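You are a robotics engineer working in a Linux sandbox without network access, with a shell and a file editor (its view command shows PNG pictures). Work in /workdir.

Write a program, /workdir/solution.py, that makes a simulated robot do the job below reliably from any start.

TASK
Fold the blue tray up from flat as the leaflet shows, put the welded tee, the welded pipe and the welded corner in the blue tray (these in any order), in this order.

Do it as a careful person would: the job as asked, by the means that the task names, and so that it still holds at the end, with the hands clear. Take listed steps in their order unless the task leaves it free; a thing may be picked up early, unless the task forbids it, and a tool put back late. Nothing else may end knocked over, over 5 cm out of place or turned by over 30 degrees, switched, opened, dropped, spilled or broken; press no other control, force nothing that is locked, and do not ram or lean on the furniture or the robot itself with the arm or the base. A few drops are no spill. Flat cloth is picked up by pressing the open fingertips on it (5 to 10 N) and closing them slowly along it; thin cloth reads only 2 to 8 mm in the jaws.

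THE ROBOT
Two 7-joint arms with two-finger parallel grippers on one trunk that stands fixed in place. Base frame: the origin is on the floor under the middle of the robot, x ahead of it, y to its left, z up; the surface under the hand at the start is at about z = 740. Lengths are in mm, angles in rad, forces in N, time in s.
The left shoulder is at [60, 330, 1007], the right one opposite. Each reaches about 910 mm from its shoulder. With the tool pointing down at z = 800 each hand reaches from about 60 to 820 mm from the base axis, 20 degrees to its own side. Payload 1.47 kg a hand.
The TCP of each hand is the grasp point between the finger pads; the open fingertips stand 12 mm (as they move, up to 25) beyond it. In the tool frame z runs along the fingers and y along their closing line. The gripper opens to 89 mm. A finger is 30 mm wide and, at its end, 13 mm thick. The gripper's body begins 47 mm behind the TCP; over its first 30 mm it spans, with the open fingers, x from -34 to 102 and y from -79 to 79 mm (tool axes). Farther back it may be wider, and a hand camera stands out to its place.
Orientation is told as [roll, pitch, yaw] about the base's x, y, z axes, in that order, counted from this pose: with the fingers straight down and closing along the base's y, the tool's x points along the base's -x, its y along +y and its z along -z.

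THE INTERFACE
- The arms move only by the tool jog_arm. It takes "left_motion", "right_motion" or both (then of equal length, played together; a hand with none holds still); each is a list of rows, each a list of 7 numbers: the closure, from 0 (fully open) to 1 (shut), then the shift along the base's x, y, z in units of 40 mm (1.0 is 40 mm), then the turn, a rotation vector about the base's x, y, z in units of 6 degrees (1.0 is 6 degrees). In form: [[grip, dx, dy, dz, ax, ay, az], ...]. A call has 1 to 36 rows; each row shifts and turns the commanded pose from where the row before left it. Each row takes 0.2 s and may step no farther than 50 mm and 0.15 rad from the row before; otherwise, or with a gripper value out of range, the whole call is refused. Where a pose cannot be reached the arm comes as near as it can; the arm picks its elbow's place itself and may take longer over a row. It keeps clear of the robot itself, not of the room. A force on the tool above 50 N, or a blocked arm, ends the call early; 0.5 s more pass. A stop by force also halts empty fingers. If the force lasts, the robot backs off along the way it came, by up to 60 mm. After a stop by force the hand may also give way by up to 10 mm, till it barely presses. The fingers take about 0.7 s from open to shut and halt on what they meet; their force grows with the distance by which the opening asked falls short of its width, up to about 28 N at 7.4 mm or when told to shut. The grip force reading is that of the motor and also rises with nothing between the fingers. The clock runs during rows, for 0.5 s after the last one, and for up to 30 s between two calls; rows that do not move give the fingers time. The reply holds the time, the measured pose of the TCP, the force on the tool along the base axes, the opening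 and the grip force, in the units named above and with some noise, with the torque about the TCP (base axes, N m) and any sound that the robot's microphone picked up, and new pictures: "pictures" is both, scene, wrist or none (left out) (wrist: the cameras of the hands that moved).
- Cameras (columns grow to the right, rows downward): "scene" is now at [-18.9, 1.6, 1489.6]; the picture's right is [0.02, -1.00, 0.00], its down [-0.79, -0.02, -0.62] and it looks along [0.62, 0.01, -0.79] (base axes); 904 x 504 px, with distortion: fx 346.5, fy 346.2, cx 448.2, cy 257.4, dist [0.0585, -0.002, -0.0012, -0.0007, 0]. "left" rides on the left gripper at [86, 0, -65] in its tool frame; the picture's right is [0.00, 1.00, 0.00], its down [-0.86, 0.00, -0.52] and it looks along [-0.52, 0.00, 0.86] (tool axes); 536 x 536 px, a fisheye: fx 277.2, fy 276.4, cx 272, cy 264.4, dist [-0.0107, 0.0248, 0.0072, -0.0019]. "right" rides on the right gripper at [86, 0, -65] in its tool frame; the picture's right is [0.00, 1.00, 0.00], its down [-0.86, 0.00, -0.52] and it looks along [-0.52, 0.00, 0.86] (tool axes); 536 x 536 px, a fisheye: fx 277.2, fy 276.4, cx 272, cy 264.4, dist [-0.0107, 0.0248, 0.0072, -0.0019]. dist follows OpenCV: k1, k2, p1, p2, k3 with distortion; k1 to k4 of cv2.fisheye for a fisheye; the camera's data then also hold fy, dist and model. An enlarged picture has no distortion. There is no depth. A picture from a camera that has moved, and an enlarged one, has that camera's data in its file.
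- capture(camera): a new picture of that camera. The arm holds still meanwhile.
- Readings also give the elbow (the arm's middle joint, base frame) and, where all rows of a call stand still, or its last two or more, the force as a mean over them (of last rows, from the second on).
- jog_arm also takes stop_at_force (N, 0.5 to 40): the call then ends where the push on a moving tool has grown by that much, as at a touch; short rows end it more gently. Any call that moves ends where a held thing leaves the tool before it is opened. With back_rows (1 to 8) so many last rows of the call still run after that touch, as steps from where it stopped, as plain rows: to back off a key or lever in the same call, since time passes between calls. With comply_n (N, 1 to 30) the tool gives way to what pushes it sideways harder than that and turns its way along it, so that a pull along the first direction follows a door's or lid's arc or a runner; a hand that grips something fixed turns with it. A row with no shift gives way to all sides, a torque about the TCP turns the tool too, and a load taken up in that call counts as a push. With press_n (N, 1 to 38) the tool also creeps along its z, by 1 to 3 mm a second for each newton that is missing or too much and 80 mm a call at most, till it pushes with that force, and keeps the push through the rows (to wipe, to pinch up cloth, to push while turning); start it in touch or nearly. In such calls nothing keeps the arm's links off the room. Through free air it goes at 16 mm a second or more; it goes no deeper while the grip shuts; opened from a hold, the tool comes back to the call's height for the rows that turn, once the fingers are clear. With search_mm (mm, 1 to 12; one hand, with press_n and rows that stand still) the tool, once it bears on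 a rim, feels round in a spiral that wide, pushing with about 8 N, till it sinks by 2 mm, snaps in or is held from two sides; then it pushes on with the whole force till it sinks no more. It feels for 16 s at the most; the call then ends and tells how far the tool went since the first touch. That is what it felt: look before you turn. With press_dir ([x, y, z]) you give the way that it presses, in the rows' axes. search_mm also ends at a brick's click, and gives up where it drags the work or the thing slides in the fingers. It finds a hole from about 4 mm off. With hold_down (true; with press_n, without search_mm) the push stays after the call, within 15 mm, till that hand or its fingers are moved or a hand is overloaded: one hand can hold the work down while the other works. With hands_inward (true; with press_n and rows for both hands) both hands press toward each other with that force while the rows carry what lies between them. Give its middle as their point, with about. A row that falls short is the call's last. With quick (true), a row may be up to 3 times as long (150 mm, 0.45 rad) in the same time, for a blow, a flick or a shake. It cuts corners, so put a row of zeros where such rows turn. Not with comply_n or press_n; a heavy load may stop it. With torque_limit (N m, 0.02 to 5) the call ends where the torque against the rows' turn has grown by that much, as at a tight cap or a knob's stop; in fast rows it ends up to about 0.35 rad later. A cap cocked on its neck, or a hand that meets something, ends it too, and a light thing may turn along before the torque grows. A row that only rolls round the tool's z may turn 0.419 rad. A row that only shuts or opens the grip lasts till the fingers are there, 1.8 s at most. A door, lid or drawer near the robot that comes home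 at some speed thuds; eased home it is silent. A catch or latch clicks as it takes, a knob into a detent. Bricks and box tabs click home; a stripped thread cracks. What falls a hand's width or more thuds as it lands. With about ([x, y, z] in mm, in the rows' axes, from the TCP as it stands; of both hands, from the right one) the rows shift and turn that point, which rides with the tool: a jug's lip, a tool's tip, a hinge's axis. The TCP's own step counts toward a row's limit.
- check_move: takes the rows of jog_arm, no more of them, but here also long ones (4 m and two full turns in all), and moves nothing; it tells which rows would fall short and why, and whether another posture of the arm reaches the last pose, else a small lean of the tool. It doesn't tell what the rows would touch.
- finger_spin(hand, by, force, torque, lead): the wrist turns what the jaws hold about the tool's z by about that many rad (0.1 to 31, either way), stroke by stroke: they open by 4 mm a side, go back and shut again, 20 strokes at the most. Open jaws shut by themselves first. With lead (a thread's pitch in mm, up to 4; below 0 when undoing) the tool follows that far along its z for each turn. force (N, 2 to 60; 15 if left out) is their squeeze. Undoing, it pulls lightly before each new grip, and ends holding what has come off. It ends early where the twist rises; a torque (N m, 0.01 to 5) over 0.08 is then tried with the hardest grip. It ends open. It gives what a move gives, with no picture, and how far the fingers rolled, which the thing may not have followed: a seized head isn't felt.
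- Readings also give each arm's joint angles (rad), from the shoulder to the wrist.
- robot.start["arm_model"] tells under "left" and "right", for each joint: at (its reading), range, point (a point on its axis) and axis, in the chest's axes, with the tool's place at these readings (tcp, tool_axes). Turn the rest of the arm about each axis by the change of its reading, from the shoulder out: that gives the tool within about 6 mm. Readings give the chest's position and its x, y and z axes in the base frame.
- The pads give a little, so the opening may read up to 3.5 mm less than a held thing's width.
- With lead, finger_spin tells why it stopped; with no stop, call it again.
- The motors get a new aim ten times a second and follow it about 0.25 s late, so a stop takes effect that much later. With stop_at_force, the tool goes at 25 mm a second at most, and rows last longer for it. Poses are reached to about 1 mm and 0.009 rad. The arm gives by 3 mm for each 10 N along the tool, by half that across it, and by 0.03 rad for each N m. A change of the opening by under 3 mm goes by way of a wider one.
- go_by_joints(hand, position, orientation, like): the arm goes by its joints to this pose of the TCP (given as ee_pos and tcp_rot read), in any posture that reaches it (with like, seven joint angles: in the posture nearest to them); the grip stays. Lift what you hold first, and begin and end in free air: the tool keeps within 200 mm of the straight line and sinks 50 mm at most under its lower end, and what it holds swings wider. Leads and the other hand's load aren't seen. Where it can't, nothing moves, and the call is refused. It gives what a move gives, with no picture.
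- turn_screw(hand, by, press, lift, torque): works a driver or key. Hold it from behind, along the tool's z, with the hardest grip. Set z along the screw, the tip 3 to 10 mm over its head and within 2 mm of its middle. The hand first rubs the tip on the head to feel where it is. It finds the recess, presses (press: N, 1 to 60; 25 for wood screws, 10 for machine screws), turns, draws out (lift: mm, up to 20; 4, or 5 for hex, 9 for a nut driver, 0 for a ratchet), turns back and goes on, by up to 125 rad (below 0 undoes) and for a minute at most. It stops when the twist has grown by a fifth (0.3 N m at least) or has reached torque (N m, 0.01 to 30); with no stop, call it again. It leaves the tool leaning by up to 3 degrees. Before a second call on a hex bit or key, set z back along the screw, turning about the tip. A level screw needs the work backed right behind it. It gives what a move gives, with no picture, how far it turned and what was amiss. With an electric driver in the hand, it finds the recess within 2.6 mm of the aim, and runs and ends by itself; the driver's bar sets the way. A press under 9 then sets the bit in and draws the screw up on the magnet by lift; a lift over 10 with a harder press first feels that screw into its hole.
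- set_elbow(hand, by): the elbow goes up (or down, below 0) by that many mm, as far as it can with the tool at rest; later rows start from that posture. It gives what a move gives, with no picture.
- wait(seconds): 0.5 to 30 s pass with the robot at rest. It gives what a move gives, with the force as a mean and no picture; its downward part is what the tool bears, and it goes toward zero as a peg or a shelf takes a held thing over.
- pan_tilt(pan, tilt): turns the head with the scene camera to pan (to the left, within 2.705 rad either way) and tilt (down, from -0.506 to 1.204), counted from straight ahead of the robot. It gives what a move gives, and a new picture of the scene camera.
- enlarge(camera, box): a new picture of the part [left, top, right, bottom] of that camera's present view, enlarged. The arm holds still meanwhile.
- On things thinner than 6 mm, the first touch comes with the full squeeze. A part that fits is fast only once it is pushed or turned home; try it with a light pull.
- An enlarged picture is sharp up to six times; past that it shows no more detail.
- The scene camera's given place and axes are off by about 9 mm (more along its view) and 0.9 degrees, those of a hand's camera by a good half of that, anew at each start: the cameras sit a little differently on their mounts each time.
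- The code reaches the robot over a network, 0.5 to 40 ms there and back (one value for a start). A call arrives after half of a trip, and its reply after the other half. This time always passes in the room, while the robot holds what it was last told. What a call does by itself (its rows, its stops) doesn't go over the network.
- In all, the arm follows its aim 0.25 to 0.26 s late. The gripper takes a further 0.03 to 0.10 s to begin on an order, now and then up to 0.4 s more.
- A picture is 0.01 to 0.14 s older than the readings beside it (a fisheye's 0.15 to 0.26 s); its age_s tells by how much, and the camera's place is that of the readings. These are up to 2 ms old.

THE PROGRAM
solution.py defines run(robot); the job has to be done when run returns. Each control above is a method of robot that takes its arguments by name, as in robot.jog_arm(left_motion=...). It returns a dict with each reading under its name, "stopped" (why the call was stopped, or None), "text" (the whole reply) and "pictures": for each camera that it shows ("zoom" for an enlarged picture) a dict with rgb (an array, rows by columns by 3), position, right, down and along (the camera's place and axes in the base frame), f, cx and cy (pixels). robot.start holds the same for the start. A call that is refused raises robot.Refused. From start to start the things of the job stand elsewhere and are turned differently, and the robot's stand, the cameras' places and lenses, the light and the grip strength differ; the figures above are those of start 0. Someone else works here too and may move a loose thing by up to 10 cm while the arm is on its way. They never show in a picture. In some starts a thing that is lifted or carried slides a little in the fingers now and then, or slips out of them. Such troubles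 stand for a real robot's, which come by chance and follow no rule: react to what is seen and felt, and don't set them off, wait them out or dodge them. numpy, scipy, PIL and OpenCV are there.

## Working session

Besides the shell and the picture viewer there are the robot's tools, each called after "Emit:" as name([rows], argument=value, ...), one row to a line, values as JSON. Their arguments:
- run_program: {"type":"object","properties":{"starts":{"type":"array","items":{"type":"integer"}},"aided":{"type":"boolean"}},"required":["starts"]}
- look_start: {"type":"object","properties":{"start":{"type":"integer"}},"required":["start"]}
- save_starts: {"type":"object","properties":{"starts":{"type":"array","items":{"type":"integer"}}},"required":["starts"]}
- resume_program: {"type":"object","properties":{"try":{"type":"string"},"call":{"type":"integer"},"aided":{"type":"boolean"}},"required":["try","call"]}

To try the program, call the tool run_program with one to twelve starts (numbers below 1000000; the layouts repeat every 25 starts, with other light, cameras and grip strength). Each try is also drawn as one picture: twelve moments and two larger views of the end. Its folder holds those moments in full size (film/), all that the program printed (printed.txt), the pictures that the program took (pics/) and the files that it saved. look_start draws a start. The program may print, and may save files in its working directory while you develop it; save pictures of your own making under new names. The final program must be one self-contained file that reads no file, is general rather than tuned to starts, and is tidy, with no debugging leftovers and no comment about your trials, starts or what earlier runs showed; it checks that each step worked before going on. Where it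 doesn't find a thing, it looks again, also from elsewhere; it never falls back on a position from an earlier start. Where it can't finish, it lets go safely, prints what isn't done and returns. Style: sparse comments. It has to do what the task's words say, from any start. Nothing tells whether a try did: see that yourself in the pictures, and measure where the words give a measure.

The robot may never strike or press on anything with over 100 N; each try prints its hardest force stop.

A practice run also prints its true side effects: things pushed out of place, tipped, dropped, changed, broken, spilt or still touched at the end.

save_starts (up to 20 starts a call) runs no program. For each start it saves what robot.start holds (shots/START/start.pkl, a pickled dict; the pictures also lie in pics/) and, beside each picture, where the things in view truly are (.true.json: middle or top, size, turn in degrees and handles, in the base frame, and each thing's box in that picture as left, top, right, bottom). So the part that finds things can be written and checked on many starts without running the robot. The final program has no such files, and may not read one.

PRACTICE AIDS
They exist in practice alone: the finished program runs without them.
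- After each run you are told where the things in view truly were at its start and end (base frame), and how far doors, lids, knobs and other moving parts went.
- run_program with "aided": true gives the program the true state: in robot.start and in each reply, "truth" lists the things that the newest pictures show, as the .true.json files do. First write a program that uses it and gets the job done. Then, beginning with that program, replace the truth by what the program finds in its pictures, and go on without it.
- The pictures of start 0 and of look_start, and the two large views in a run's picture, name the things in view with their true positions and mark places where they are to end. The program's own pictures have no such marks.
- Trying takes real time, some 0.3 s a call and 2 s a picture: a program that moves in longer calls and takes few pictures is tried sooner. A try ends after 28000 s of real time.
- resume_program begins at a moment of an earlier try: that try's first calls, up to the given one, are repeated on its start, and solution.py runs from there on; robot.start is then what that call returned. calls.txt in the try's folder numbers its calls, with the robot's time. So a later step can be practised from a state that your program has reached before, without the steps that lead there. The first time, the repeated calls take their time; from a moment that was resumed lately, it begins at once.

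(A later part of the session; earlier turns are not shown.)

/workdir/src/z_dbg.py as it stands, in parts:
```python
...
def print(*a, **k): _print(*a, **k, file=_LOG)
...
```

View /workdir/runs/099_start92/film.png

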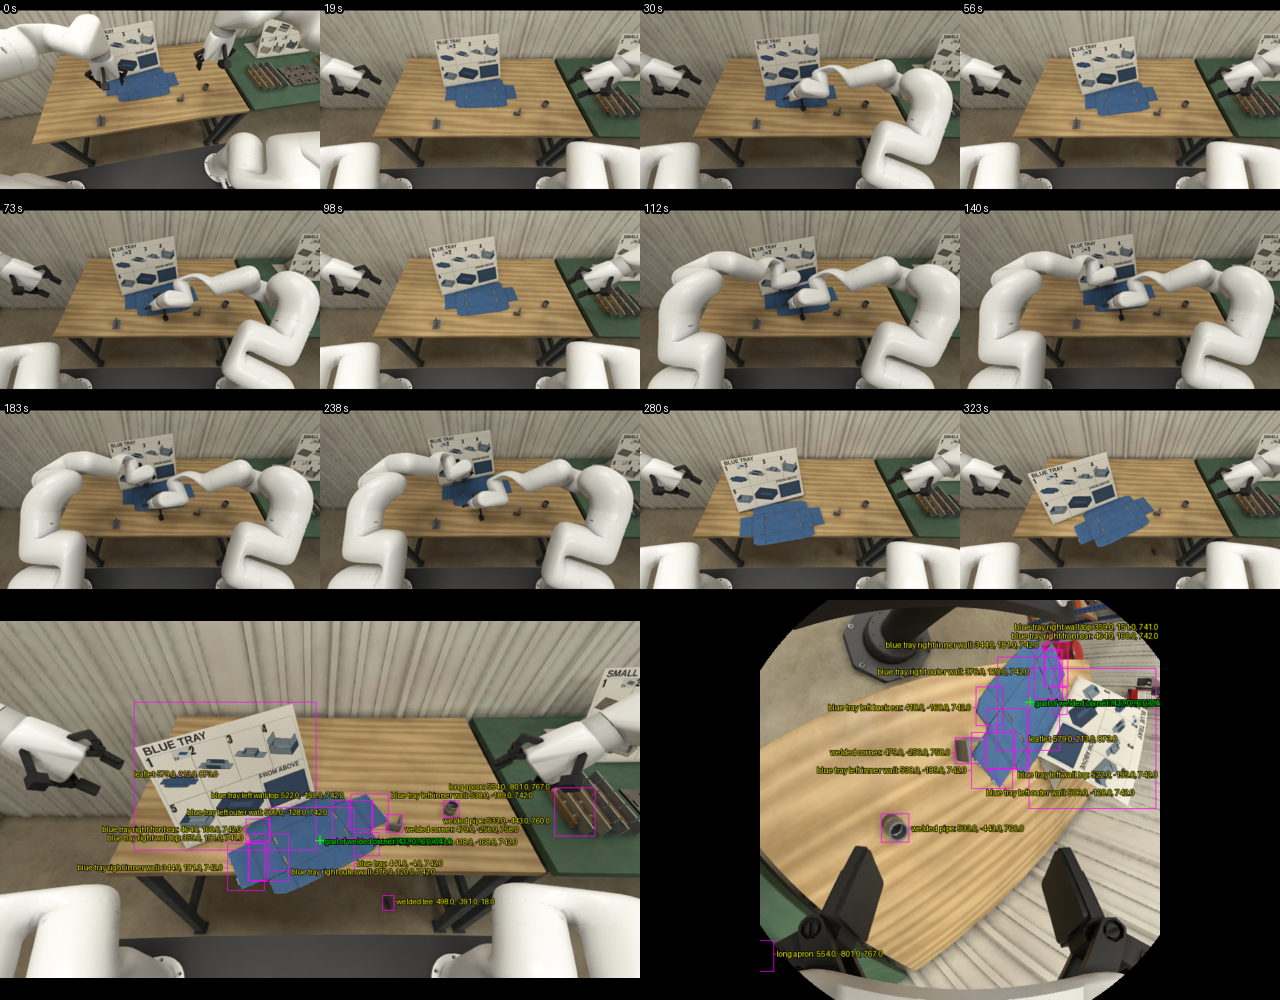

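```bash
cd /workdir; sed -n '92,166p' runs/099_start92/trace.txt | cut -c1-200; grep -n "def search" -A22 src/c_eyes.py
```

```text
110 jog_ l [717.3  87.9  37. ] [-25.4  -5.4  14.4] w91.3 r [530.7   8.1  30.7] [ 9.1  3.3 34.1] w0.1 | [ 0.1  0.9  0.4  1.5 -1.3  0.7  1.7] [-0.4  0.9  1.   2.1 -2.   0.7 -1.5]
111 wait l [717.8  88.3  36.7] [-25.4  -5.9  14.3] w91.3 r [530.6   8.1  30.7] [ 8.3  3.1 35.2] w0.1 | [ 0.1  0.9  0.4  1.5 -1.3  0.7  1.7] [-0.4  0.9  1.   2.1 -2.   0.7 -1.5]
112 jog_ l [718.1  88.3  36.7] [-23.3  -6.1  15. ] w91.3 r [530.5   8.1  30.7] [ 8.8  3.1 34.9] w0.1 | [ 0.1  0.9  0.4  1.5 -1.3  0.7  1.7] [-0.4  0.9  1.   2.1 -2.   0.7 -1.5]
113 wait l [724.   93.   35.9] [-12.7  -5.9   9.9] w91.3 r [530.8   8.6  30.7] [ 8.7  3.  34.2] w0.1 | [ 0.1  0.9  0.4  1.5 -1.3  0.7  1.7] [-0.4  0.9  1.   2.1 -2.   0.7 -1.5]
114 jog_ l [724.8  93.1  35.8] [-16.6  -4.4  10.6] w91.3 r [530.8   8.6  30.7] [ 8.3  1.  36.6] w0.1 | [ 0.1  0.9  0.4  1.5 -1.3  0.7  1.7] [-0.4  0.9  1.   2.1 -2.   0.7 -1.5]
115 wait l [725.4  93.3  36.1] [-16.5  -4.9   8. ] w91.3 r [530.8   8.7  30.7] [ 8.1  2.1 36.1] w0.1 | [ 0.1  0.9  0.4  1.5 -1.3  0.7  1.7] [-0.4  0.9  1.   2.1 -2.   0.7 -1.5]
116 jog_ l [726.6  93.4  35.4] [-18.7  -5.1  10.7] w91.5 r [530.8   8.6  30.7] [ 7.2  2.9 36.6] w0.1 | [ 0.1  0.9  0.4  1.5 -1.3  0.7  1.7] [-0.4  0.9  1.   2.1 -2.   0.7 -1.5]
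117 wait l [727.1  93.4  35.4] [-18.   -6.9  10.4] w91.5 r [530.9   8.7  30.7] [ 5.6  2.1 37.8] w0.1 | [ 0.1  0.9  0.4  1.5 -1.3  0.7  1.7] [-0.4  0.9  1.   2.1 -2.   0.7 -1.5]
118 jog_ l [728.4  93.3  34.8] [-21.6  -6.6  11.2] w91.5 r [530.9   8.7  30.7] [10.1  4.  32.3] w0.1 | [ 0.1  0.9  0.4  1.5 -1.3  0.7  1.7] [-0.4  0.9  1.   2.1 -2.   0.7 -1.5]
119 wait l [729.1  93.5  34.6] [-15.6  -7.6   5.4] w91.5 r [530.9   8.7  30.7] [11.1  5.5 29.7] w0.1 | [ 0.1  0.9  0.4  1.5 -1.3  0.7  1.7] [-0.4  0.9  1.   2.1 -2.   0.7 -1.5]
120 jog_ l [730.5  93.5  34.1] [-22.1  -8.4  12.4] w91.5 r [530.9   8.7  30.7] [ 8.1  4.1 36. ] w0.1 | [ 0.1  0.9  0.4  1.5 -1.3  0.7  1.7] [-0.4  0.9  1.   2.1 -2.   0.7 -1.5]
121 wait l [731.2  93.7  33.5] [-19.5  -7.7  12. ] w91.5 r [530.9   8.7  30.7] [ 9.3  4.1 35.9] w0.1 | [ 0.1  0.9  0.4  1.5 -1.3  0.7  1.7] [-0.4  0.9  1.   2.1 -2.   0.7 -1.5]
122 jog_ l [732.4  94.   33. ] [-16.8  -7.8   5.4] w91.5 r [530.9   8.7  30.7] [ 9.8  6.1 32.9] w0.1 | [ 0.1  0.9  0.4  1.5 -1.3  0.7  1.7] [-0.4  0.9  1.   2.1 -2.   0.7 -1.5]
123 wait l [733.2  94.3  32.6] [-19.5  -6.8   8.2] w91.5 r [530.9   8.7  30.7] [ 7.7  3.5 37.3] w0.1 | [ 0.1  0.9  0.4  1.5 -1.3  0.7  1.7] [-0.4  0.9  1.   2.1 -2.   0.7 -1.5]
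124 jog_ l [734.5  94.3  32.2] [-20.7  -7.3  10.5] w91.5 r [530.9   9.   30.8] [10.5  3.7 32.5] w0.1 | [ 0.1  0.9  0.4  1.5 -1.3  0.7  1.7] [-0.4  0.9  1.   2.1 -2.   0.7 -1.5]
125 wait l [735.   94.8  31.9] [-18.2  -7.4   9. ] w91.5 r [530.9   9.   30.8] [ 9.6  4.1 31.9] w0.1 | [ 0.1  0.9  0.4  1.5 -1.3  0.7  1.7] [-0.4  0.9  1.   2.1 -2.   0.7 -1.5]
126 jog_ l [736.1  95.3  31.5] [-21.6  -7.2   7.7] w91.5 r [530.9   9.   30.8] [ 8.   2.6 37. ] w0.1 | [ 0.1  0.9  0.4  1.5 -1.3  0.7  1.7] [-0.4  0.9  1.   2.1 -2.   0.7 -1.5]
127 wait l [736.9  95.8  31.6] [-20.  -8.   7.] w91.5 r [530.9   9.   30.8] [ 8.8  3.9 35.1] w0.1 | [ 0.1  0.9  0.4  1.5 -1.3  0.7  1.6] [-0.4  0.9  1.   2.1 -2.   0.7 -1.5]
128 jog_ l [738.   96.1  30.9] [-19.2  -8.    8.5] w91.5 r [530.9   9.   30.8] [ 7.7  4.  35.4] w0.1 | [ 0.1  0.9  0.4  1.4 -1.3  0.7  1.6] [-0.4  0.9  1.   2.1 -2.   0.7 -1.5]
129 wait l [739.   96.8  30.5] [-17.7  -6.7   9.1] w91.5 r [530.9   9.1  30.8] [ 8.2  3.4 35. ] w0.1 | [ 0.1  0.9  0.4  1.4 -1.3  0.7  1.6] [-0.4  0.9  1.   2.1 -2.   0.7 -1.5]
130 jog_ l [740.1  97.   30.1] [-20.4  -8.    5.8] w91.5 r [530.9   9.1  30.8] [ 8.9  3.5 35.7] w0.1 | [ 0.1  0.9  0.4  1.4 -1.3  0.7  1.6] [-0.4  0.9  1.   2.1 -2.   0.7 -1.5]
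131 wait l [742.9  99.1  33.8] [-9.6  0.1 12.2] w91.2 r [532.8   9.   31.8] [-0.1 -1.6  6.1] w0.1 | [ 0.1  0.9  0.4  1.4 -1.3  0.7  1.6] [-0.4  0.9  1.   2.1 -2.   0.7 -1.5]
132 jog_ l [748.8 104.2  36.3] [-1.2  0.7  1. ] w89.4 r [529.8   6.7  28.6] [0.9 0.1 1.6] w0.1 | [ 0.1  0.9  0.4  1.4 -1.3  0.7  1.6] [-0.3  0.9  1.   2.1 -1.9  0.7 -1.6]
133 jog_ l [748.5 103.9  36.7] [-2.4  0.5  1.1] w89.5 r [529.5   6.5  28.6] [ 0.4 -0.3  0.5] w0.1 | [ 0.1  0.9  0.4  1.4 -1.3  0.7  1.6] [-0.3  0.9  1.   2.1 -1.9  0.7 -1.6]
134 jog_ l [749.4 101.9  38.9] [ 0.1 -0.2 -0.3] w88.7 r [530.4   7.3  28.7] [-2.6 -1.2  7. ] w0.1 | [ 0.1  0.9  0.4  1.4 -1.3  0.7  1.6] [-0.3  0.9  1.   2.1 -1.9  0.7 -1.6]
135 wait l [749.2 101.6  38.7] [ 0.   0.5 -0.2] w88.7 r [530.4   7.3  28.7] [-2.1 -1.8  6.7] w0.1 | [ 0.1  0.9  0.4  1.4 -1.3  0.7  1.6] [-0.3  0.9  1.   2.1 -1.9  0.7 -1.6]
136 jog_ l [750.7 103.8  38. ] [ 0.1 -1.4  2.6] w88.7 r [529.8   7.   28.3] [ 3.8 -1.  13. ] w0.1 | [ 0.1  0.9  0.4  1.4 -1.3  0.7  1.6] [-0.3  0.9  1.   2.1 -1.9  0.7 -1.5]
137 wait l [750.6 104.6  37.5] [-0.7 -1.1  1.5] w88.7 r [529.8   7.   28.3] [ 4.   0.  14.8] w0.1 | [ 0.1  0.9  0.4  1.4 -1.3  0.7  1.6] [-0.3  0.9  1.   2.1 -1.9  0.7 -1.5]
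138 jog_ l [753.4 104.9  37.1] [-1.6  0.2  2.1] w88.9 r [529.6   6.9  28.3] [ 5.3  2.2 21. ] w0.1 | [ 0.1  1.   0.4  1.4 -1.3  0.7  1.6] [-0.3  0.9  1.   2.1 -1.9  0.7 -1.5]
139 wait l [753.5 105.4  36.7] [-0.8  0.   3.2] w88.8 r [529.6   6.9  28.3] [ 4.5  2.2 20.8] w0.1 | [ 0.1  1.   0.4  1.4 -1.3  0.7  1.6] [-0.3  0.9  1.   2.1 -1.9  0.7 -1.5]
140 jog_ l [754.2 104.5  38.9] [-1.  -0.2 -0.3] w88.8 r [529.7   6.9  28.3] [ 1.5 -0.3 19.2] w0.1 | [ 0.1  1.   0.4  1.4 -1.3  0.7  1.6] [-0.3  0.9  1.   2.1 -1.9  0.7 -1.5]
141 wait l [754.1 104.5  38.9] [-0.4 -0.7  0.6] w88.8 r [529.7   6.9  28.3] [ 0.5  0.3 19.7] w0.1 | [ 0.1  1.   0.4  1.4 -1.3  0.7  1.6] [-0.3  0.9  1.   2.1 -1.9  0.7 -1.5]
142 jog_ l [753.8 103.2  39.3] [0.2 0.3 0.3] w88.8 r [529.8   7.   28.3] [-0.5  0.  20.6] w0.1 | [ 0.1  1.   0.4  1.4 -1.3  0.7  1.6] [-0.3  0.9  1.   2.1 -1.9  0.7 -1.5]
143 wait l [753.9 103.3  39.3] [-0.1  0.3 -0.4] w88.8 r [529.8   7.   28.3] [-0.6 -0.2 20.9] w0.1 | [ 0.1  1.   0.4  1.4 -1.3  0.7  1.6] [-0.3  0.9  1.   2.1 -1.9  0.7 -1.5]
144 jog_ l [753.9 103.3  39.3] [-0.9  1.  -0.8] w88.8 r [529.8   7.   28.3] [ 0.5 -1.2 21. ] w0.1 | [ 0.1  1.   0.4  1.4 -1.3  0.7  1.6] [-0.3  0.9  1.   2.1 -1.9  0.7 -1.5]
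145 wait l [753.9 103.3  39.3] [-0.6 -0.2 -0.2] w88.8 r [529.9   7.1  28.3] [ 1.6  0.5 20.1] w0.1 | [ 0.1  1.   0.4  1.4 -1.3  0.7  1.6] [-0.3  0.9  1.   2.1 -1.9  0.7 -1.5]
146 jog_ l [754.1 103.3  39. ] [0.4 0.1 0.3] w88.8 r [532.2   7.9  29. ] [0.7 0.4 1.5] w0.1 | [ 0.1  1.   0.4  1.4 -1.3  0.7  1.6] [-0.3  0.9  1.   2.1 -1.9  0.7 -1.6]
147 wait l [754.1 103.2  39.1] [-0.3 -0.2 -0.9] w88.8 r [532.4   7.7  28.7] [ 0.1 -0.4  7. ] w0.1 | [ 0.1  1.   0.4  1.4 -1.3  0.7  1.6] [-0.3  0.9  1.   2.1 -1.9  0.7 -1.6]
148 jog_ l [754.  103.3  39.1] [-0.8  0.  -0.1] w88.8 r [532.6   8.4  29. ] [1.2 1.  1.1] w0.1 | [ 0.1  1.   0.4  1.4 -1.3  0.7  1.6] [-0.3  0.9  1.   2.1 -1.9  0.7 -1.6]
149 wait l [754.  103.3  39.1] [ 0.1 -0.8 -0.1] w88.8 r [532.4   8.6  28.7] [-1.2 -3.2 12.8] w0.1 | [ 0.1  1.   0.4  1.4 -1.3  0.7  1.6] [-0.3  0.9  1.   2.1 -1.9  0.7 -1.6]
150 jog_ l [754.1 103.3  39. ] [ 0.2 -0.2  0.4] w88.8 r [534.6  10.3  31.9] [-0.2  0.6  1.2] w0.1 | [ 0.1  1.   0.4  1.4 -1.3  0.7  1.6] [-0.3  0.9  1.   2.1 -1.8  0.7 -1.6]
151 wait l [754.1 103.3  39. ] [0.1 0.  0.6] w88.8 r [534.3  10.1  32.4] [-0.5  0.5  0.2] w0.1 | [ 0.1  1.   0.4  1.4 -1.3  0.7  1.6] [-0.3  0.9  1.   2.1 -1.8  0.7 -1.6]
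152 jog_ l [754.  103.3  39.4] [-1.  -0.3  0.9] w88.8 r [ 480.1 -170.   118.8] [ 0.3 -0.5 -0.4] w0.1 | [ 0.1  1.   0.4  1.4 -1.3  0.7  1.6] [-1.4  0.3  1.6  2.6 -1.6  0.1 -1.9]
153 jog_ l [540.8 330.8 220.9] [ 0.5  0.3 -0.5] w88.8 r [ 480.3 -170.   119. ] [ 0.7 -0.2  0. ] w0.1 | [-1.4  0.4  1.5  2.  -0.4  1.2 -1.1] [-1.4  0.3  1.6  2.6 -1.6  0.1 -1.9]
154 jog_ l [480.6 298.  238.8] [ 0.4 -0.4 -0.3] w88.8 r [ 480.2 -169.9  118.9] [0.4 0.2 0. ] w0.1 | [-1.8  0.5  2.   2.2 -0.4  1.2 -1. ] [-1.4  0.3  1.6  2.6 -1.6  0.1 -1.9]
155 go_b l [440.  459.4 259.9] [-0.6 -0.1  0.1] w88.8 r [ 480.3 -170.   118.9] [-0.2  0.  -1.1] w0.1 | [-1.9  1.2  1.8  2.  -0.4  1.5 -2.8] [-1.4  0.3  1.6  2.6 -1.6  0.1 -1.9]
156 jog_ l [440.2 459.2 260. ] [0.3 0.3 0.5] w88.8 r [ 480.3 -170.1  118.9] [ 0.1 -0.5 -0.7] w0.1 | [-1.9  1.2  1.8  2.  -0.4  1.5 -2.8] [-1.4  0.3  1.6  2.6 -1.6  0.1 -1.9]
157 jog_ l [440.1 459.2 260. ] [0.3 1.1 0. ] w88.8 r [ 480.3 -299.   241.5] [ 0.2 -0.2  0.4] w88.6 | [-1.9  1.2  1.8  2.  -0.4  1.5 -2.8] [-2.   1.   2.1  2.6 -1.1  0.8 -2.7]
158 go_b l [440.4 458.8 260. ] [0.9 0.4 0. ] w88.8 r [ 440.8 -460.   260. ] [ 0.1 -0.3 -0.4] w88.6 | [-1.9  1.2  1.8  2.  -0.4  1.5 -2.8] [-1.9  1.2  1.8  2.  -0.4  1.5 -2.8]
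159 jog_ l [440.4 459.2 260. ] [ 0.1  0.2 -0.4] w88.8 r [ 439.7 -459.7  260. ] [ 0.4 -0.1  0.2] w88.6 | [-1.9  1.2  1.8  2.  -0.4  1.5 -2.8] [-1.9  1.2  1.8  2.  -0.4  1.5 -2.8]
166 jog_ l [440.4 459.  260. ] [0.3 0.5 1. ] w88.8 r [415.   27.1  51.7] [-0.1 -0.7  0.3] w44.1 | [-1.9  1.2  1.8  2.  -0.4  1.5 -2.8] [-0.5  0.7  1.2  2.4 -1.9  0.6 -1.5]
167 jog_ l [440.4 459.1 260. ] [-0.3  0.  -0.2] w88.8 r [414.3  26.8  52.2] [ 1.1  0.  -0.1] w44.1 | [-1.9  1.2  1.8  2.  -0.4  1.5 -2.8] [-0.5  0.7  1.2  2.4 -1.9  0.6 -1.5]
168 jog_ l [439.5 459.1 260.2] [0.2 0.1 0.4] w88.8 r [421.7  32.7  30.1] [-4.5 -6.3 26.3] w45.9 | [-1.9  1.2  1.8  2.  -0.4  1.5 -2.8] [-0.4  0.8  1.1  2.3 -2.   0.7 -1.5]
169 jog_ l [439.6 459.2 260.1] [0.2 0.  0. ] w88.8 r [583.4 -64.7  29.7] [-8.   3.4 18.7] w45.3 | [-1.9  1.2  1.8  2.  -0.4  1.5 -2.8] [-0.5  0.9  1.   2.  -1.8  0.4 -1.9]
170 jog_ l [439.6 459.1 260.1] [ 0.7 -0.4  0.7] w88.8 r [597.7 -73.9  29.8] [-8.   2.5 18.5] w45.3 | [-1.9  1.2  1.8  2.  -0.4  1.5 -2.8] [-0.6  0.9  1.   2.  -1.8  0.4 -2. ]
171 jog_ l [439.9 459.2 259.9] [-0.2  1.   1.2] w88.8 r [597.8 -73.6  30.5] [-3.1  1.   7. ] w43.5 | [-1.9  1.2  1.8  2.  -0.4  1.5 -2.8] [-0.5  0.9  1.   2.  -1.8  0.4 -2. ]
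172 wait l [439.9 459.2 260. ] [ 0.4 -0.7 -1. ] w88.8 r [597.8 -73.7  30.6] [-3.6  0.5  6.8] w43.5 | [-1.9  1.2  1.8  2.  -0.4  1.5 -2.8] [-0.5  0.9  1.   2.  -1.8  0.4 -2. ]
173 jog_ l [439.9 459.2 259.9] [-0.1  0.9 -0.6] w88.8 r [597.7 -73.5  30.8] [-0.4 -0.2  6.4] w43.3 | [-1.9  1.2  1.8  2.  -0.4  1.5 -2.8] [-0.5  0.9  1.   2.  -1.8  0.4 -2. ]
174 wait l [440.  459.1 259.9] [0.  0.3 0.2] w88.8 r [597.7 -73.6  30.8] [-1.3 -1.1  3.8] w43.0 | [-1.9  1.2  1.8  2.  -0.4  1.5 -2.8] [-0.5  0.9  1.   2.  -1.8  0.4 -2. ]
175 jog_ l [440.  459.2 259.9] [ 0.  -0.2  0.3] w88.8 r [597.5 -73.6  30.9] [0.9 1.2 3.7] w43.0 | [-1.9  1.2  1.8  2.  -0.4  1.5 -2.8] [-0.5  0.9  1.   2.  -1.8  0.4 -2. ]
176 wait l [440.  459.2 259.9] [ 0.7  0.3 -0.8] w88.8 r [597.5 -73.6  30.9] [0.9 1.1 3.6] w43.0 | [-1.9  1.2  1.8  2.  -0.4  1.5 -2.8] [-0.5  0.9  1.   2.  -1.8  0.4 -2. ]
177 jog_ l [439.9 459.3 260. ] [ 0.1 -0.4  0.3] w88.8 r [593.2 -76.2  38.1] [ 0.   0.2 -0.4] w43.2 | [-1.9  1.2  1.8  2.  -0.4  1.5 -2.8] [-0.6  0.9  1.   2.  -1.8  0.4 -2. ]
178 jog_ l [440.1 459.3 260. ] [0.4 0.9 0.6] w88.8 r [ 546.7 -260.8  117.8] [ 0.   0.5 -0.3] w43.2 | [-1.9  1.2  1.8  2.  -0.4  1.5 -2.8] [-1.4  0.6  1.3  2.5 -1.2  0.2 -2.7]
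179 jog_ l [440.2 458.9 260. ] [0.1 0.  0.2] w88.8 r [ 480.5 -303.1  239.1] [0.2 0.2 0.1] w88.4 | [-1.9  1.2  1.8  2.  -0.4  1.5 -2.8] [-2.   1.   2.1  2.6 -1.   0.7 -3. ]
180 go_b l [440.1 459.  259.9] [-0.5  0.1 -0.2] w88.8 r [ 439.8 -460.5  260.2] [-0.7  0.   0.1] w88.4 | [-1.9  1.2  1.8  2.  -0.4  1.5 -2.8] [-1.9  1.1  1.8  2.  -0.4  1.5 -2.8]
181 jog_ l [440.1 459.1 260. ] [ 0.1 -0.4 -0.5] w88.8 r [ 440.  -460.1  259.4] [-0.5  0.5 -0.8] w88.4 | [-1.9  1.2  1.8  2.  -0.4  1.5 -2.8] [-1.9  1.1  1.8  2.  -0.4  1.5 -2.8]
42:    def search(self, tray):
43-        """Looks for the tray all over the table."""
44-        views = [self.wide()]
45-        tries = (tray.moved(x, y, yaw) for x in range(400, 800, 40) for y in range(-360, 361, 40) for yaw in range(-90, 90, 15))
46-        return climb(max(tries, key=lambda t: likeness(t, views)), views, (16, 8, 4, 2))
47-
48-    def measure(self, tray):
49-        """With both hands at rest: where the tray is and how it is bent, starting from what is expected."""
50-        for _ in range(4):
51-            views = [self.around(camera, tray.solids(), 35) for camera in CAMERAS]
52-            start, tray = tray, read_tray(tray, views)
53-            if coverage(tray, views) < 0.75:
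54-                tray = self.search(start)
55-            elif norm(tray.centre - start.centre) < 25:
56-                return tray
57-        raise GiveUp('the tray is not to be seen')
58-
59-    def calibrate(self, tray, roving=HANDS):
60-        """Looks at the flat blank from many sides and corrects the cameras so that their pictures agree."""
61-        views = [self.around(camera, tray.solids(), 25) for camera in CAMERAS]
62-        for hand in roving:
63-            side = SIDE[hand]
64-            middle = vec(min(tray.centre[0], 520), side * max(side * tray.centre[1], -40), TABLE + 210)
```

View /tmp/tops.png

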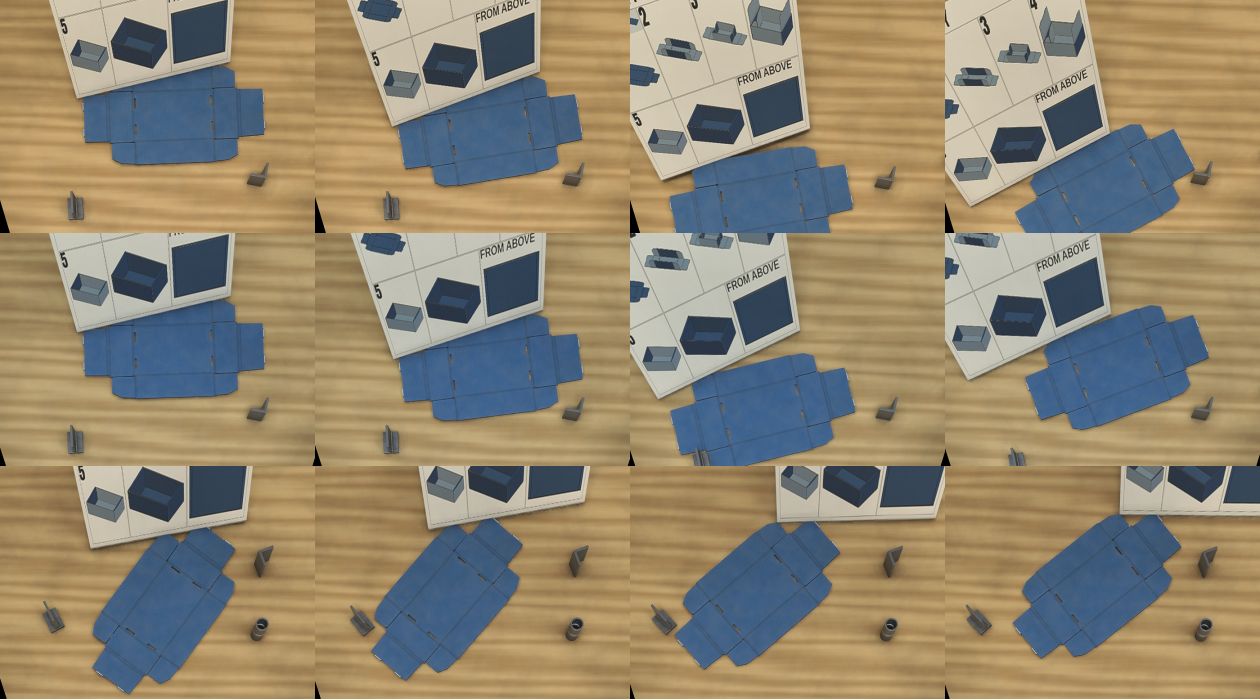

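```bash
cd /workdir; ls runs/099_start92/film runs/099_start142/film runs/099_start117/film; sed -n '129,134p;150,156p' runs/099_start92/calls.txt | cut -c1-260; grep -v "^ *[0-9]* t=" runs/099_start92/log.txt | cut -c1-200 | head -30; echo; for s in 142 117; do awk '$1>=112 && $1<=146' runs/099_start$s/trace.txt | cut -c1-115 | awk 'NR%2==0'; echo; done
```

```text
runs/099_start117/film:
00_0s.png
01_19s.png
02_40s.png
03_61s.png
04_73s.png
05_97s.png
06_111s.png
07_138s.png
08_158s.png
09_197s.png
10_247s.png
11_270s.png

runs/099_start142/film:
00_0s.png
01_24s.png
02_41s.png
03_60s.png
04_82s.png
05_105s.png
06_132s.png
07_197s.png
08_244s.png
09_275s.png
10_325s.png
11_362s.png

runs/099_start92/film:
00_0s.png
01_19s.png
02_30s.png
03_56s.png
04_73s.png
05_98s.png
06_112s.png
07_140s.png
08_183s.png
09_238s.png
10_280s.png
11_323s.png
129 222.2 s jog_arm
130 223.2 s wait
131 223.9 s jog_arm
132 224.9 s wait
133 225.6 s jog_arm
134 226.6 s wait
150 242.4 s wait
151 243.2 s jog_arm
152 244.2 s wait
153 245.3 s jog_arm
154 246.3 s wait
155 247.0 s jog_arm
156 248.0 s wait
== 11 t=12 T 642 -42 2 L 736 11 13 w:43@-53 e:46@89 i:1@190 | true T 648 -38 2
>> 12 drag
== 32 t=49 T 599 -46 9 L 686 18 20 w:44@-53 e:46@90 e:1@-157 i:2@189 | true T 604 -40 9
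>> 33 drag
== 53 t=86 T 596 -44 9 L 684 19 20 w:44@-52 e:46@91 e:0@-156 i:2@190 | true T 602 -39 9
>> 54 push
STOP == 164 t=269 T 524 73 11 L 550 137 19 f:35@-60 w:98@-65 e:98@75 e:66@-189 o:45@80 s:42@116 i:47@149 o:6@-188 | true T 419 73 11
>> 165 drag
== 186 t=310 T 441 -5 27 | true T 441 -4 28
Not done: folding the tray, the tee, the pipe, the corner (the blank stays caught under the leaflet).

113 jog_ l [723.1  80.8  36.8] [-24.1  -7.   12.9] w91.3 r [523.5   5.   30.7] [ 4.6  0.2 35.4] w0.2 | [ 0.1  0.9  
115 jog_ l [724.8  81.6  36.9] [-21.5  -6.   12.8] w91.3 r [524.1   5.4  30.8] [ 5.3  0.1 36.2] w0.2 | [ 0.1  0.9  
117 jog_ l [725.1  81.8  36.9] [-23.9  -7.3  13.1] w91.7 r [524.2   5.4  30.9] [ 5.7  2.7 33.1] w0.2 | [ 0.1  0.9  
119 jog_ l [725.8  82.   36.8] [-25.8  -5.7  15.8] w91.0 r [524.1   5.3  30.9] [ 7.4  2.7 34.2] w0.2 | [ 0.1  0.9  
121 jog_ l [732.3  85.3  36.6] [ 0.2  0.3 -0.2] w88.7 r [524.    4.2  31.8] [0.2 0.3 1.4] w0.2 | [ 0.1  0.9  0.4  1
123 wait l [735.   86.4  37.3] [ 0.1 -0.4 -0.5] w88.7 r [524.7   2.5  31.4] [ 2.1 -0.3  6.7] w0.2 | [ 0.1  0.9  0.4
125 wait l [737.7  88.9  34.2] [0.4 0.3 0.5] w88.7 r [523.    3.1  28.5] [ 3.1  0.  10.9] w0.2 | [ 0.1  0.9  0.4  1
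127 wait l [740.2  90.8  34.8] [ 0.5 -0.4  0. ] w88.7 r [523.    3.1  28.4] [ 2.5 -0.7 18.6] w0.2 | [ 0.1  0.9  0.4
129 wait l [740.8  90.6  35. ] [ 0.5 -1.1 -0.1] w88.7 r [523.    3.1  28.4] [ 1.3 -0.5 20.4] w0.2 | [ 0.1  0.9  0.4
131 wait l [741.3  89.9  35.5] [-0.1  0.   0.8] w88.7 r [523.5   3.1  28.4] [-2.3 -1.9 24.5] w0.2 | [ 0.1  0.9  0.4
133 wait l [741.3  89.9  35.4] [-0.9  0.2 -0.8] w88.7 r [524.    3.2  28.5] [ 1.6  1.  18.7] w0.2 | [ 0.1  0.9  0.4
135 wait l [741.8  88.8  36.6] [-0.3  0.3  0. ] w88.7 r [526.1   3.7  28.6] [-2.  -5.1 16. ] w0.2 | [ 0.1  0.9  0.4
137 wait l [741.9  88.8  36.4] [-0.5  0.3 -0.5] w88.7 r [527.4   4.3  31.9] [ 0.3 -0.2 -0.5] w0.2 | [ 0.1  0.9  0.4
139 wait l [741.8  88.8  36.4] [ 0.  -0.2 -0.2] w88.7 r [527.5   3.2  31. ] [-0.4  0.  -0.1] w0.2 | [ 0.1  0.9  0.4
141 jog_ l [538.5 329.2 220.8] [0.1 0.  0. ] w88.7 r [ 474.2 -175.   119.5] [-0.7  0.7  0. ] w0.2 | [-1.4  0.4  1.6
143 go_b l [440.  459.9 259.8] [-0.1  0.2  0.9] w88.7 r [ 474.2 -174.8  119.5] [-0.5 -0.3  0.5] w0.2 | [-1.9  1.2  
145 jog_ l [440.1 460.2 259.9] [ 1.   0.4 -0.3] w88.7 r [ 478.1 -301.6  241.6] [-0.1 -0.9 -0.1] w89.0 | [-1.9  1.2 

113 jog_ l [722.7  75.7  37.8] [-25.   -5.5  15.3] w91.1 r [533.    0.8  30.6] [11.   2.9 35.5] w0.0 | [ 0.1  0.9  
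115 jog_ l [724.8  76.7  37.4] [-24.   -6.7  13.7] w91.4 r [533.    0.9  30.6] [11.8  3.3 33.5] w0.0 | [ 0.1  0.9  
117 jog_ l [725.3  76.9  37.3] [-23.6  -6.4  13.9] w91.4 r [532.7   0.9  30.6] [12.7  4.1 35.3] w0.0 | [ 0.1  0.9  
119 jog_ l [728.   77.9  36.6] [-23.3  -5.6  13.1] w91.4 r [532.2   0.9  30.5] [10.8  4.4 34.7] w0.0 | [ 0.1  0.9  
121 jog_ l [728.9  78.1  36.1] [-22.   -6.8  12.4] w91.4 r [532.2   0.9  30.5] [11.4  3.6 35.2] w0.0 | [ 0.1  0.9  
123 jog_ l [731.3  78.9  37. ] [-0.9 -0.7  1.9] w91.0 r [532.9   1.7  31.9] [1.  0.2 3. ] w0.0 | [ 0.1  0.9  0.4  1
125 wait l [733.7  81.   34. ] [ 0.   0.2 -0.2] w88.8 r [532.7  -0.   31.5] [-2.9 -3.5 19.3] w0.0 | [ 0.1  0.9  0.4
127 jog_ l [737.3  82.6  36.3] [-0.3  0.2 -0.4] w88.8 r [530.8  -0.7  31. ] [-1.7 -5.8 23.6] w0.0 | [ 0.1  0.9  0.4
129 jog_ l [740.2  84.9  35.3] [ 0.4 -0.5 -0.5] w88.8 r [531.6   0.1  30.8] [ 6.6  1.7 22.2] w0.0 | [ 0.1  0.9  0.4
131 jog_ l [743.5  86.9  34.2] [ 0.  -0.8  0.6] w90.2 r [531.3   0.   30.7] [ 4.4  0.8 33.7] w0.0 | [ 0.1  1.   0.4
133 jog_ l [743.8  87.4  32.4] [-1.  -1.   2.8] w89.0 r [529.7   0.1  28.5] [-3.  -1.8 23.5] w0.0 | [ 0.1  1.   0.4
135 jog_ l [743.3  85.3  34.9] [-0.1 -0.4  0.2] w89.0 r [530.7   0.   28.4] [-3.3 -3.  23.2] w0.0 | [ 0.1  1.   0.4
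137 jog_ l [743.2  84.6  35. ] [0.1 0.1 0.5] w89.0 r [531.3  -0.2  28.5] [ 0.5  1.4 18.7] w0.0 | [ 0.1  1.   0.4  1
139 jog_ l [743.4  84.8  35. ] [0.3 0.6 0.7] w89.0 r [532.6  -0.2  28.7] [-0.3 -1.3  7.4] w0.0 | [ 0.1  1.   0.4  1
141 jog_ l [743.4  84.8  34.9] [ 0.2 -0.6 -0.5] w89.0 r [532.6  -0.4  28.6] [ 0.1 -1.3  7.7] w0.0 | [ 0.1  1.   0.4
143 jog_ l [743.4  84.7  34.9] [-0.1 -0.2 -0.6] w89.0 r [533.9  -0.   28.6] [0.5 0.7 1. ] w0.0 | [ 0.1  1.   0.4  1
145 jog_ l [743.4  84.6  34.9] [-0.8  0.4  0.5] w89.0 r [ 481.7 -178.5  120.9] [ 0.2 -0.2 -0.2] w0.0 | [ 0.1  1.   
```

```bash
cd /workdir; grep -n "class Leaflet" -A48 src/c_see.py; sed -n 56,84p src/c_eyes.py; grep -n "HAND_BODY" src/a_base.py | head -3
```

```text
                return tray
        raise GiveUp('the tray is not to be seen')

    def calibrate(self, tray, roving=HANDS):
        """Looks at the flat blank from many sides and corrects the cameras so that their pictures agree."""
        views = [self.around(camera, tray.solids(), 25) for camera in CAMERAS]
        for hand in roving:
            side = SIDE[hand]
            middle = vec(min(tray.centre[0], 520), side * max(side * tray.centre[1], -40), TABLE + 210)
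            for yaw in (10 * side, 110 * side):
                self.arms.move(hand, (middle - rz(yaw) @ vec(80, 0, 0) + (0, 60 * side, 0), rz(yaw) @ DOWN, 0), *STILL * 2)
                views.append(self.around(hand, tray.solids(), 25))
            self.arms.rest(hand)
        return fit_tray(tray, views, self.errors, (25, 16, 10, 6, 3, 1.5, 1.5))

    def find_parts(self, table, known, names):
        """With both hands at rest: those of the named parts that lie on the table."""
        parts, names, checked = [], list(names), []
        for camera in CAMERAS:
            wide = self.wide(camera) if names else None
            while names and (places := [place for place in table.blobs(wide, known + parts)
                                        if all(norm(place - other) > 10 for other in checked)]):
                checked.append(place := places[0])
                views = [self.around(c, [place], 70, 0.8) for c in ('scene', nearer_hand(place))]
                part = read_part(names, place, views)
                if coverage(part, views) > 0.6 and all(norm(part.centre - p.centre) > 25 for p in parts):
                    parts.append(part)
                    names.remove(part.name)
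        return parts
25:HAND_BODY = [[(-8, 8), (-81, 81), (-100, -36)], [(-38, 38), (-50, 50), (-260, -47)], [(68, 104), (-16, 16), (-104, -60)],
110:                      [(-12, 12), (-half - 30, half + 30), (-47, -5)], *HAND_BODY])
```

```bash
cd /workdir; python3 -c "
from PIL import Image
fs=['099_start92/film/09_238s.png','099_start142/film/08_244s.png','099_start117/film/10_247s.png','099_start142/film/07_197s.png']
W=Image.new('RGB',(1400,900))
for i,f in enumerate(fs):
    im=Image.open('runs/'+f); print(im.size)
    w,h=im.size
    W.paste(im.crop((int(w*.28),int(h*.1),int(w*.68),int(h*.62))).resize((700,450),Image.LANCZOS),((i%2)*700,(i//2)*450))
W.save('/tmp/f.png')"; grep -n "class Leaflet" -A40 src/*.py | cut -d- -f3- | head -60; sed -n '1,3p;140,150p' runs/099_start142/calls.txt; grep -n -i "stop\|thud\|sound" runs/099_start142/printed.txt | head; grep -n -i "stop\|thud" runs/099_start92/trace.txt | cut -c1-250| head
```

```text
(640, 400)
(640, 400)
(640, 400)
(640, 400)
src/b_tray.py:158:class Leaflet(Thing):
    """An easel, told by the middle of its foot. Its board leans back along its x."""
    HALF, DEPTH, SLOPE, LEAN = 210, 193, 297, 27

    def points(self):
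        return np.array([self.at(up * sin(self.LEAN), y, up * cos(self.LEAN))
                         for up in np.linspace(0, self.SLOPE, 20) for y in np.linspace(-self.HALF, self.HALF, 29)])

    def solids(self):
        base = [self.at(self.DEPTH, s * self.HALF, 0) for s in SIGNS]
        return [np.vstack([self.points()[[0, 28, -29, -1]], base])]
1 3.7 s go_by_joints
2 4.6 s jog_arm
3 8.9 s go_by_joints
140 225.2 s wait
141 226.3 s jog_arm
142 227.3 s wait
143 228.4 s jog_arm
144 229.4 s wait
145 230.1 s jog_arm
146 231.1 s wait
147 234.6 s jog_arm
148 238.8 s jog_arm
149 239.9 s jog_arm
150 242.6 s go_by_joints
```

View /tmp/f.png

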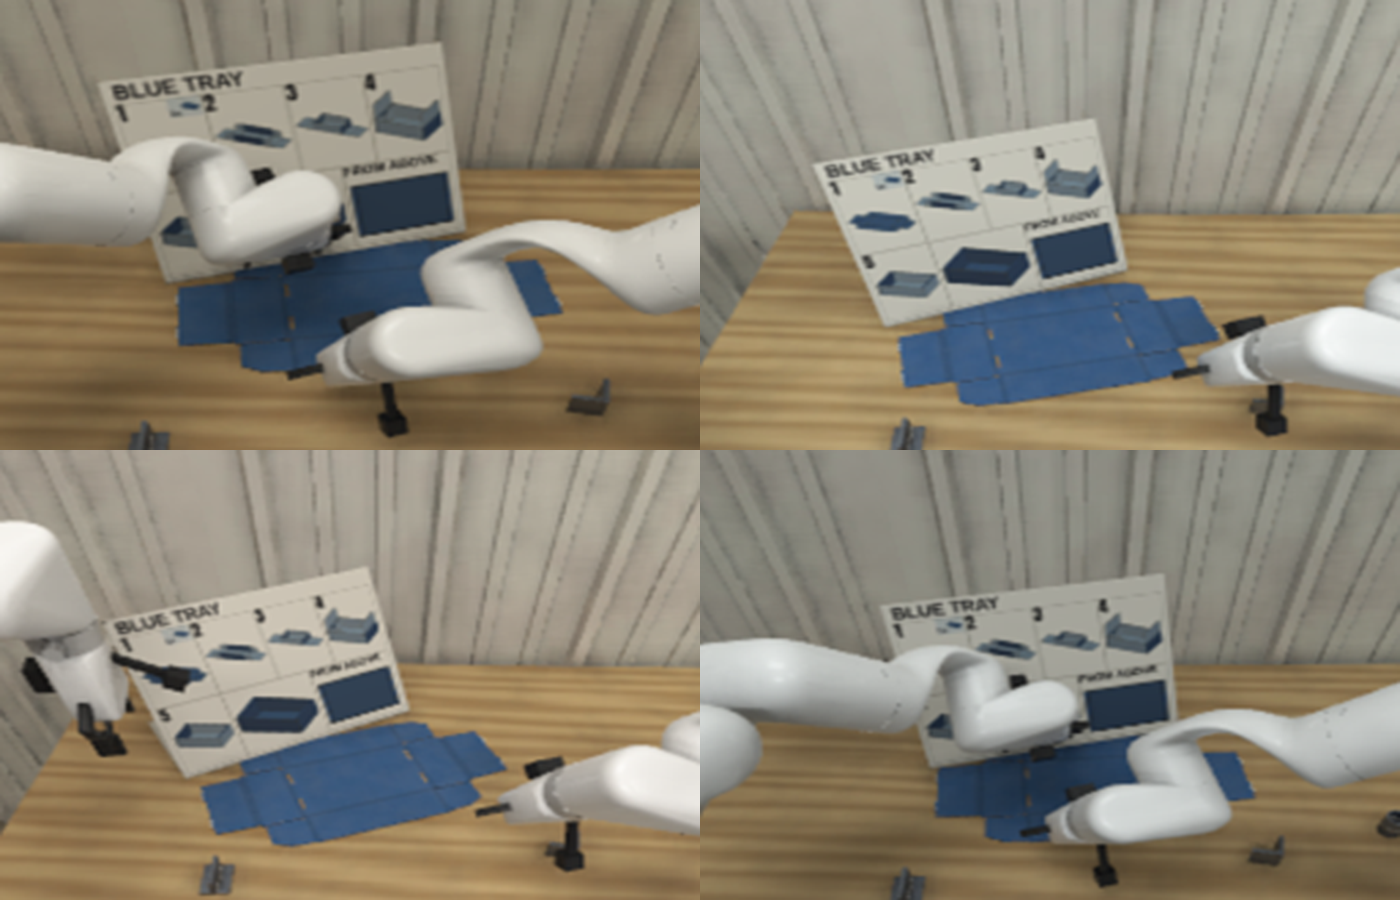

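```bash
cd /workdir; sed -n '150,166p' runs/099_start92/calls.txt; cat src/dev.sh src/resume.py; cat src/x_run.py; cat src/z_dbg.py; ls runs/099_start92 | head -20
```

```text
150 242.4 s wait
151 243.2 s jog_arm
152 244.2 s wait
153 245.3 s jog_arm
154 246.3 s wait
155 247.0 s jog_arm
156 248.0 s wait
157 249.1 s jog_arm
158 250.1 s wait
159 253.6 s jog_arm
160 258.1 s jog_arm
161 259.4 s jog_arm
162 262.1 s go_by_joints
163 263.0 s jog_arm
164 265.5 s jog_arm
165 267.0 s go_by_joints
166 268.7 s jog_arm
#!/bin/bash
cd /workdir/src; ./mk.sh a_base.py b_tray.py c_see.py c_eyes.py d_fold.py d_free.py e_parts.py f_job.py z_dbg.py y_truth.py x_job.py x_jam.py x_run.py
import sys,glob
L=[l for l in open(glob.glob(f'/workdir/runs/{sys.argv[1]}*/log.txt')[0]) if l.startswith('   cal')]
print('ERR =',L[-1 if len(sys.argv)<4 else int(sys.argv[3])][7:].strip())
CAP, EVERY = 2100, 200
LONGEST, PATIENCE = CAP, 4
LAST = [-99, 0]
def truth_now(job):
    if not TRUTH: return None, None
    TRUTH.pop('leaflet', None); _note(job.arms.robot.capture(camera='scene'))
    return true_tray(), true_leaflet() if 'leaflet' in TRUTH else None
def state(t, l): return '' if not t else ' '.join(['T %d %d %d' % (*t.centre[:2], t.yaw)] + (['L %d %d %d' % (*l.centre[:2], l.yaw)] + ['%s:%.0f@%.0f' % (n[0][0], p[:, 0].max(), p[:, 1].mean()) for n, p in overlaps(t, l).items()] if l else []))
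def WATCH_TUG(g, calm, spot, effort):
    arms = g.arms
    if arms.state['clock'] > CAP + 100: raise GiveUp('cap')
    if not calm and LAST[1] < 40: LAST[1] += 1; LAST[0] = min(LAST[0], arms.state['clock'] - EVERY + 12)
    if arms.state['clock'] < LAST[0] + EVERY: return
    LAST[0] = arms.state['clock']
    t, l = truth_now(JOB[0]); I = lambda v: np.round(v).astype(int); L = g.leaflet
    print('  ', arms.n, 't=%.0f e%.1f' % (arms.state['clock'], effort), 'P', I((t or g.tray).local(g.pin.where()))[:2], I((g.pin.where() - spot) @ L.rot)[:2], I(g.pin.force() @ L.rot), 'F', I(L.local(g.fence.where()))[:2], I(g.fence.force() @ L.rot), state(t, l))
_wrap(Catch, 'lean', WATCH_TUG)
def _gl(job, r):
    l = job.table.leaflet; LAST[0] = job.arms.state['clock'] - EVERY + 60
    print('==', job.arms.n, 't=%.0f' % job.arms.state['clock'], state(Tray(*job.tray.pose()), l), '| true', state(truth_now(job)[0], None))
    topview(job, 'top%04d.png' % job.arms.n)
_wrap(Job, 'glance', _gl)
def _fb(job, r):
    print('FREED t=%.0f' % job.arms.state['clock'])
    if job.arms.state['clock'] > 1100: raise GiveUp('dev stop after freeing')
_wrap(Job, 'free_blank', _fb)


import pickle as _pk, time as _time
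np.set_printoptions(precision=1, suppress=True, linewidth=200)
TRUTH = {}
_LOG = open('log.txt', 'w', buffering=1); _print = print
def print(*a, **k): _print(*a, **k, file=_LOG)
RECORD = []
_init = Arms.__init__
def _init2(self, robot):
    _init(self, robot)
    if 'arm_model' not in self.state: self.state['arm_model'] = _ARM
    _note(robot.start)
Arms.__init__ = _init2
def _note(r):
    for t in r.get('truth', []) or []: TRUTH[t['name'].replace('blue tray ', '')] = t
_call = Arms.call
def _call2(self, control, **a):
    r = _call(self, control, **a); _note(r); self.n = getattr(self, 'n', 0) + 1
    if r.get('stopped') and 'as much as was asked' not in r['stopped'] and 'left the tool' not in r['stopped']: print('STOP' if 'passed its limit' in r['stopped'] else r['stopped'][:100], end=' ')
    if 'left_ee_pos' in r:
        for l in r['text'].split('\n'):
            if l and not l.startswith(('left_', 'right_', 'clock', 'chest', 'head', 'left joints', 'right joints', 'stopped', 'stops so far')): print('  >', self.n, l[:200])
    return r
Arms.call = _call2
def record(tag, arms, pics):
    pics = {k: {**v, 'rgb': cv2.imencode('.png', v['rgb'])[1]} for k, v in pics.items()}
    _pk.dump(dict(tag=tag, n=arms.n, pics=pics, truth=dict(TRUTH), state={k: v for k, v in arms.state.items() if k not in ('pictures', 'truth')}), open('rec.pkl', 'ab'))
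_BOXES=[((-29,29),(-50,50),(-100,-47)),((-38,38),(-50,50),(-215,-100)),((-8,8),(-81,81),(-100,-36)),((68,104),(-16,16),(-104,-60)),((25,70),(-6,6),(-130,-90)),((-67,-30),(-22,22),(-145,-95)),((-15,15),(-14,14),(-47,24.5))]
_B=np.array(_BOXES,float)
_P=np.vstack([np.array(np.meshgrid(*[np.linspace(a,b,max(2,int((b-a)/12)+1)) for a,b in bx])).reshape(3,-1).T for bx in _BOXES])
def _gap(a,b):
    X=((_P@a[1].T+a[0])-b[0])@b[1]
    d=np.maximum(np.maximum(_B[None,:,:,0]-X[:,None],X[:,None]-_B[None,:,:,1]),0)
    return np.linalg.norm(d,axis=2).min()
_both=Arms.both
def _both2(s,ways,step=40,swing=.14,**kw):
    p={h:list(s.aim[h]) for h in HANDS}; m={h:s.rows(h,w,step,swing)[0] for h,w in ways.items()}; worst=1e9
    for i in range(max(len(v) for v in m.values())):
        for h,v in m.items():
            if i<len(v): p[h]=[p[h][0]+40*np.array(v[i][1:4]),turn(np.radians(6*np.array(v[i][4:])))@p[h][1]]
        if np.linalg.norm(p['left'][0]-p['right'][0])<330: worst=min(worst,_gap(p['left'],p['right']))
    if worst<5: print('!gap%.0f'%worst,end=' ')
    return _both(s,ways,step,swing,**kw)
Arms.both=_both2
_ARM={'left': {'at': [0.68644, -0.26372, -0.24016, 1.9998, -0.06301, 1.39853, -2.67629], 'range': [[-3.05433, 3.05433], [-2.02458, 2.05949], [-3.05433, 3.05433], [-0.05236, 3.15905], [-3.05433, 3.05433], [-1.65806, 3.10669], [-3.05433, 3.05433]], 'point': [[60.0, 330.0, 0.0], [60.0, 330.0, 0.0], [0.9, 378.4, 282.9], [46.9, 356.8, 296.2], [362.6, 204.0, 313.6], [362.6, 204.0, 313.6], [430.5, 169.9, 216.6]], 'axis': [[0.0, 0.0, -1.0], [0.6337, 0.7736, 0.0], [0.2016, -0.1651, -0.9654], [0.4379, 0.8969, -0.062], [-0.8806, 0.4418, 0.1715], [0.4484, 0.8938, 0.0], [0.0, -0.0001, 1.0]], 'slides': [False, False, False, False, False, False, False], 'tcp': [430.5, 169.9, 66.8], 'tool_axes':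 [[-1.0, -0.0004, 0.0], [-0.0004, 1.0, 0.0001], [0.0, 0.0001, -1.0]]}, 'right': {'at': [1.4872, -0.42883, -0.88855, 2.05792, -0.3365, 1.37427, -2.4281], 'range': [[-3.05433, 3.05433], [-2.02458, 2.05949], [-3.05433, 3.05433], [-0.05236, 3.15905], [-3.05433, 3.05433], [-1.65806, 3.10669], [-3.05433, 3.05433]], 'point': [[60.0, -330.0, 0.0], [60.0, -330.0, 0.0], [49.8, -451.4, 266.5], [92.9, -424.8, 280.2], [374.5, -215.1, 285.6], [374.5, -215.1, 285.6], [432.2, -165.4, 188.7]], 'axis': [[0.0, 0.0, 1.0], [-0.9965, 0.0835, 0.0], [-0.0347, -0.4144, 0.9094], [-0.5693, 0.7561, 0.3228], [0.7421, 0.6416, -0.194], [-0.6542, 0.7563, -0.0012], [0.0017, -0.0001, -1.0]], 'slides': [False, False, False, False, False, False, False], 'tcp': [432.4, -165.4, 38.9], 'tool_axes': [[-1.0, 0.0003, -0.0017], [0.0003, 1.0, -0.0001], [0.0017, -0.0001, -1.0]]}}
calls.txt
film
film.png
log.txt
pics
printed.txt
rec.pkl
solution.py
top0011.png
top0032.png
top0053.png
top0164.png
top0186.png
trace.txt
```

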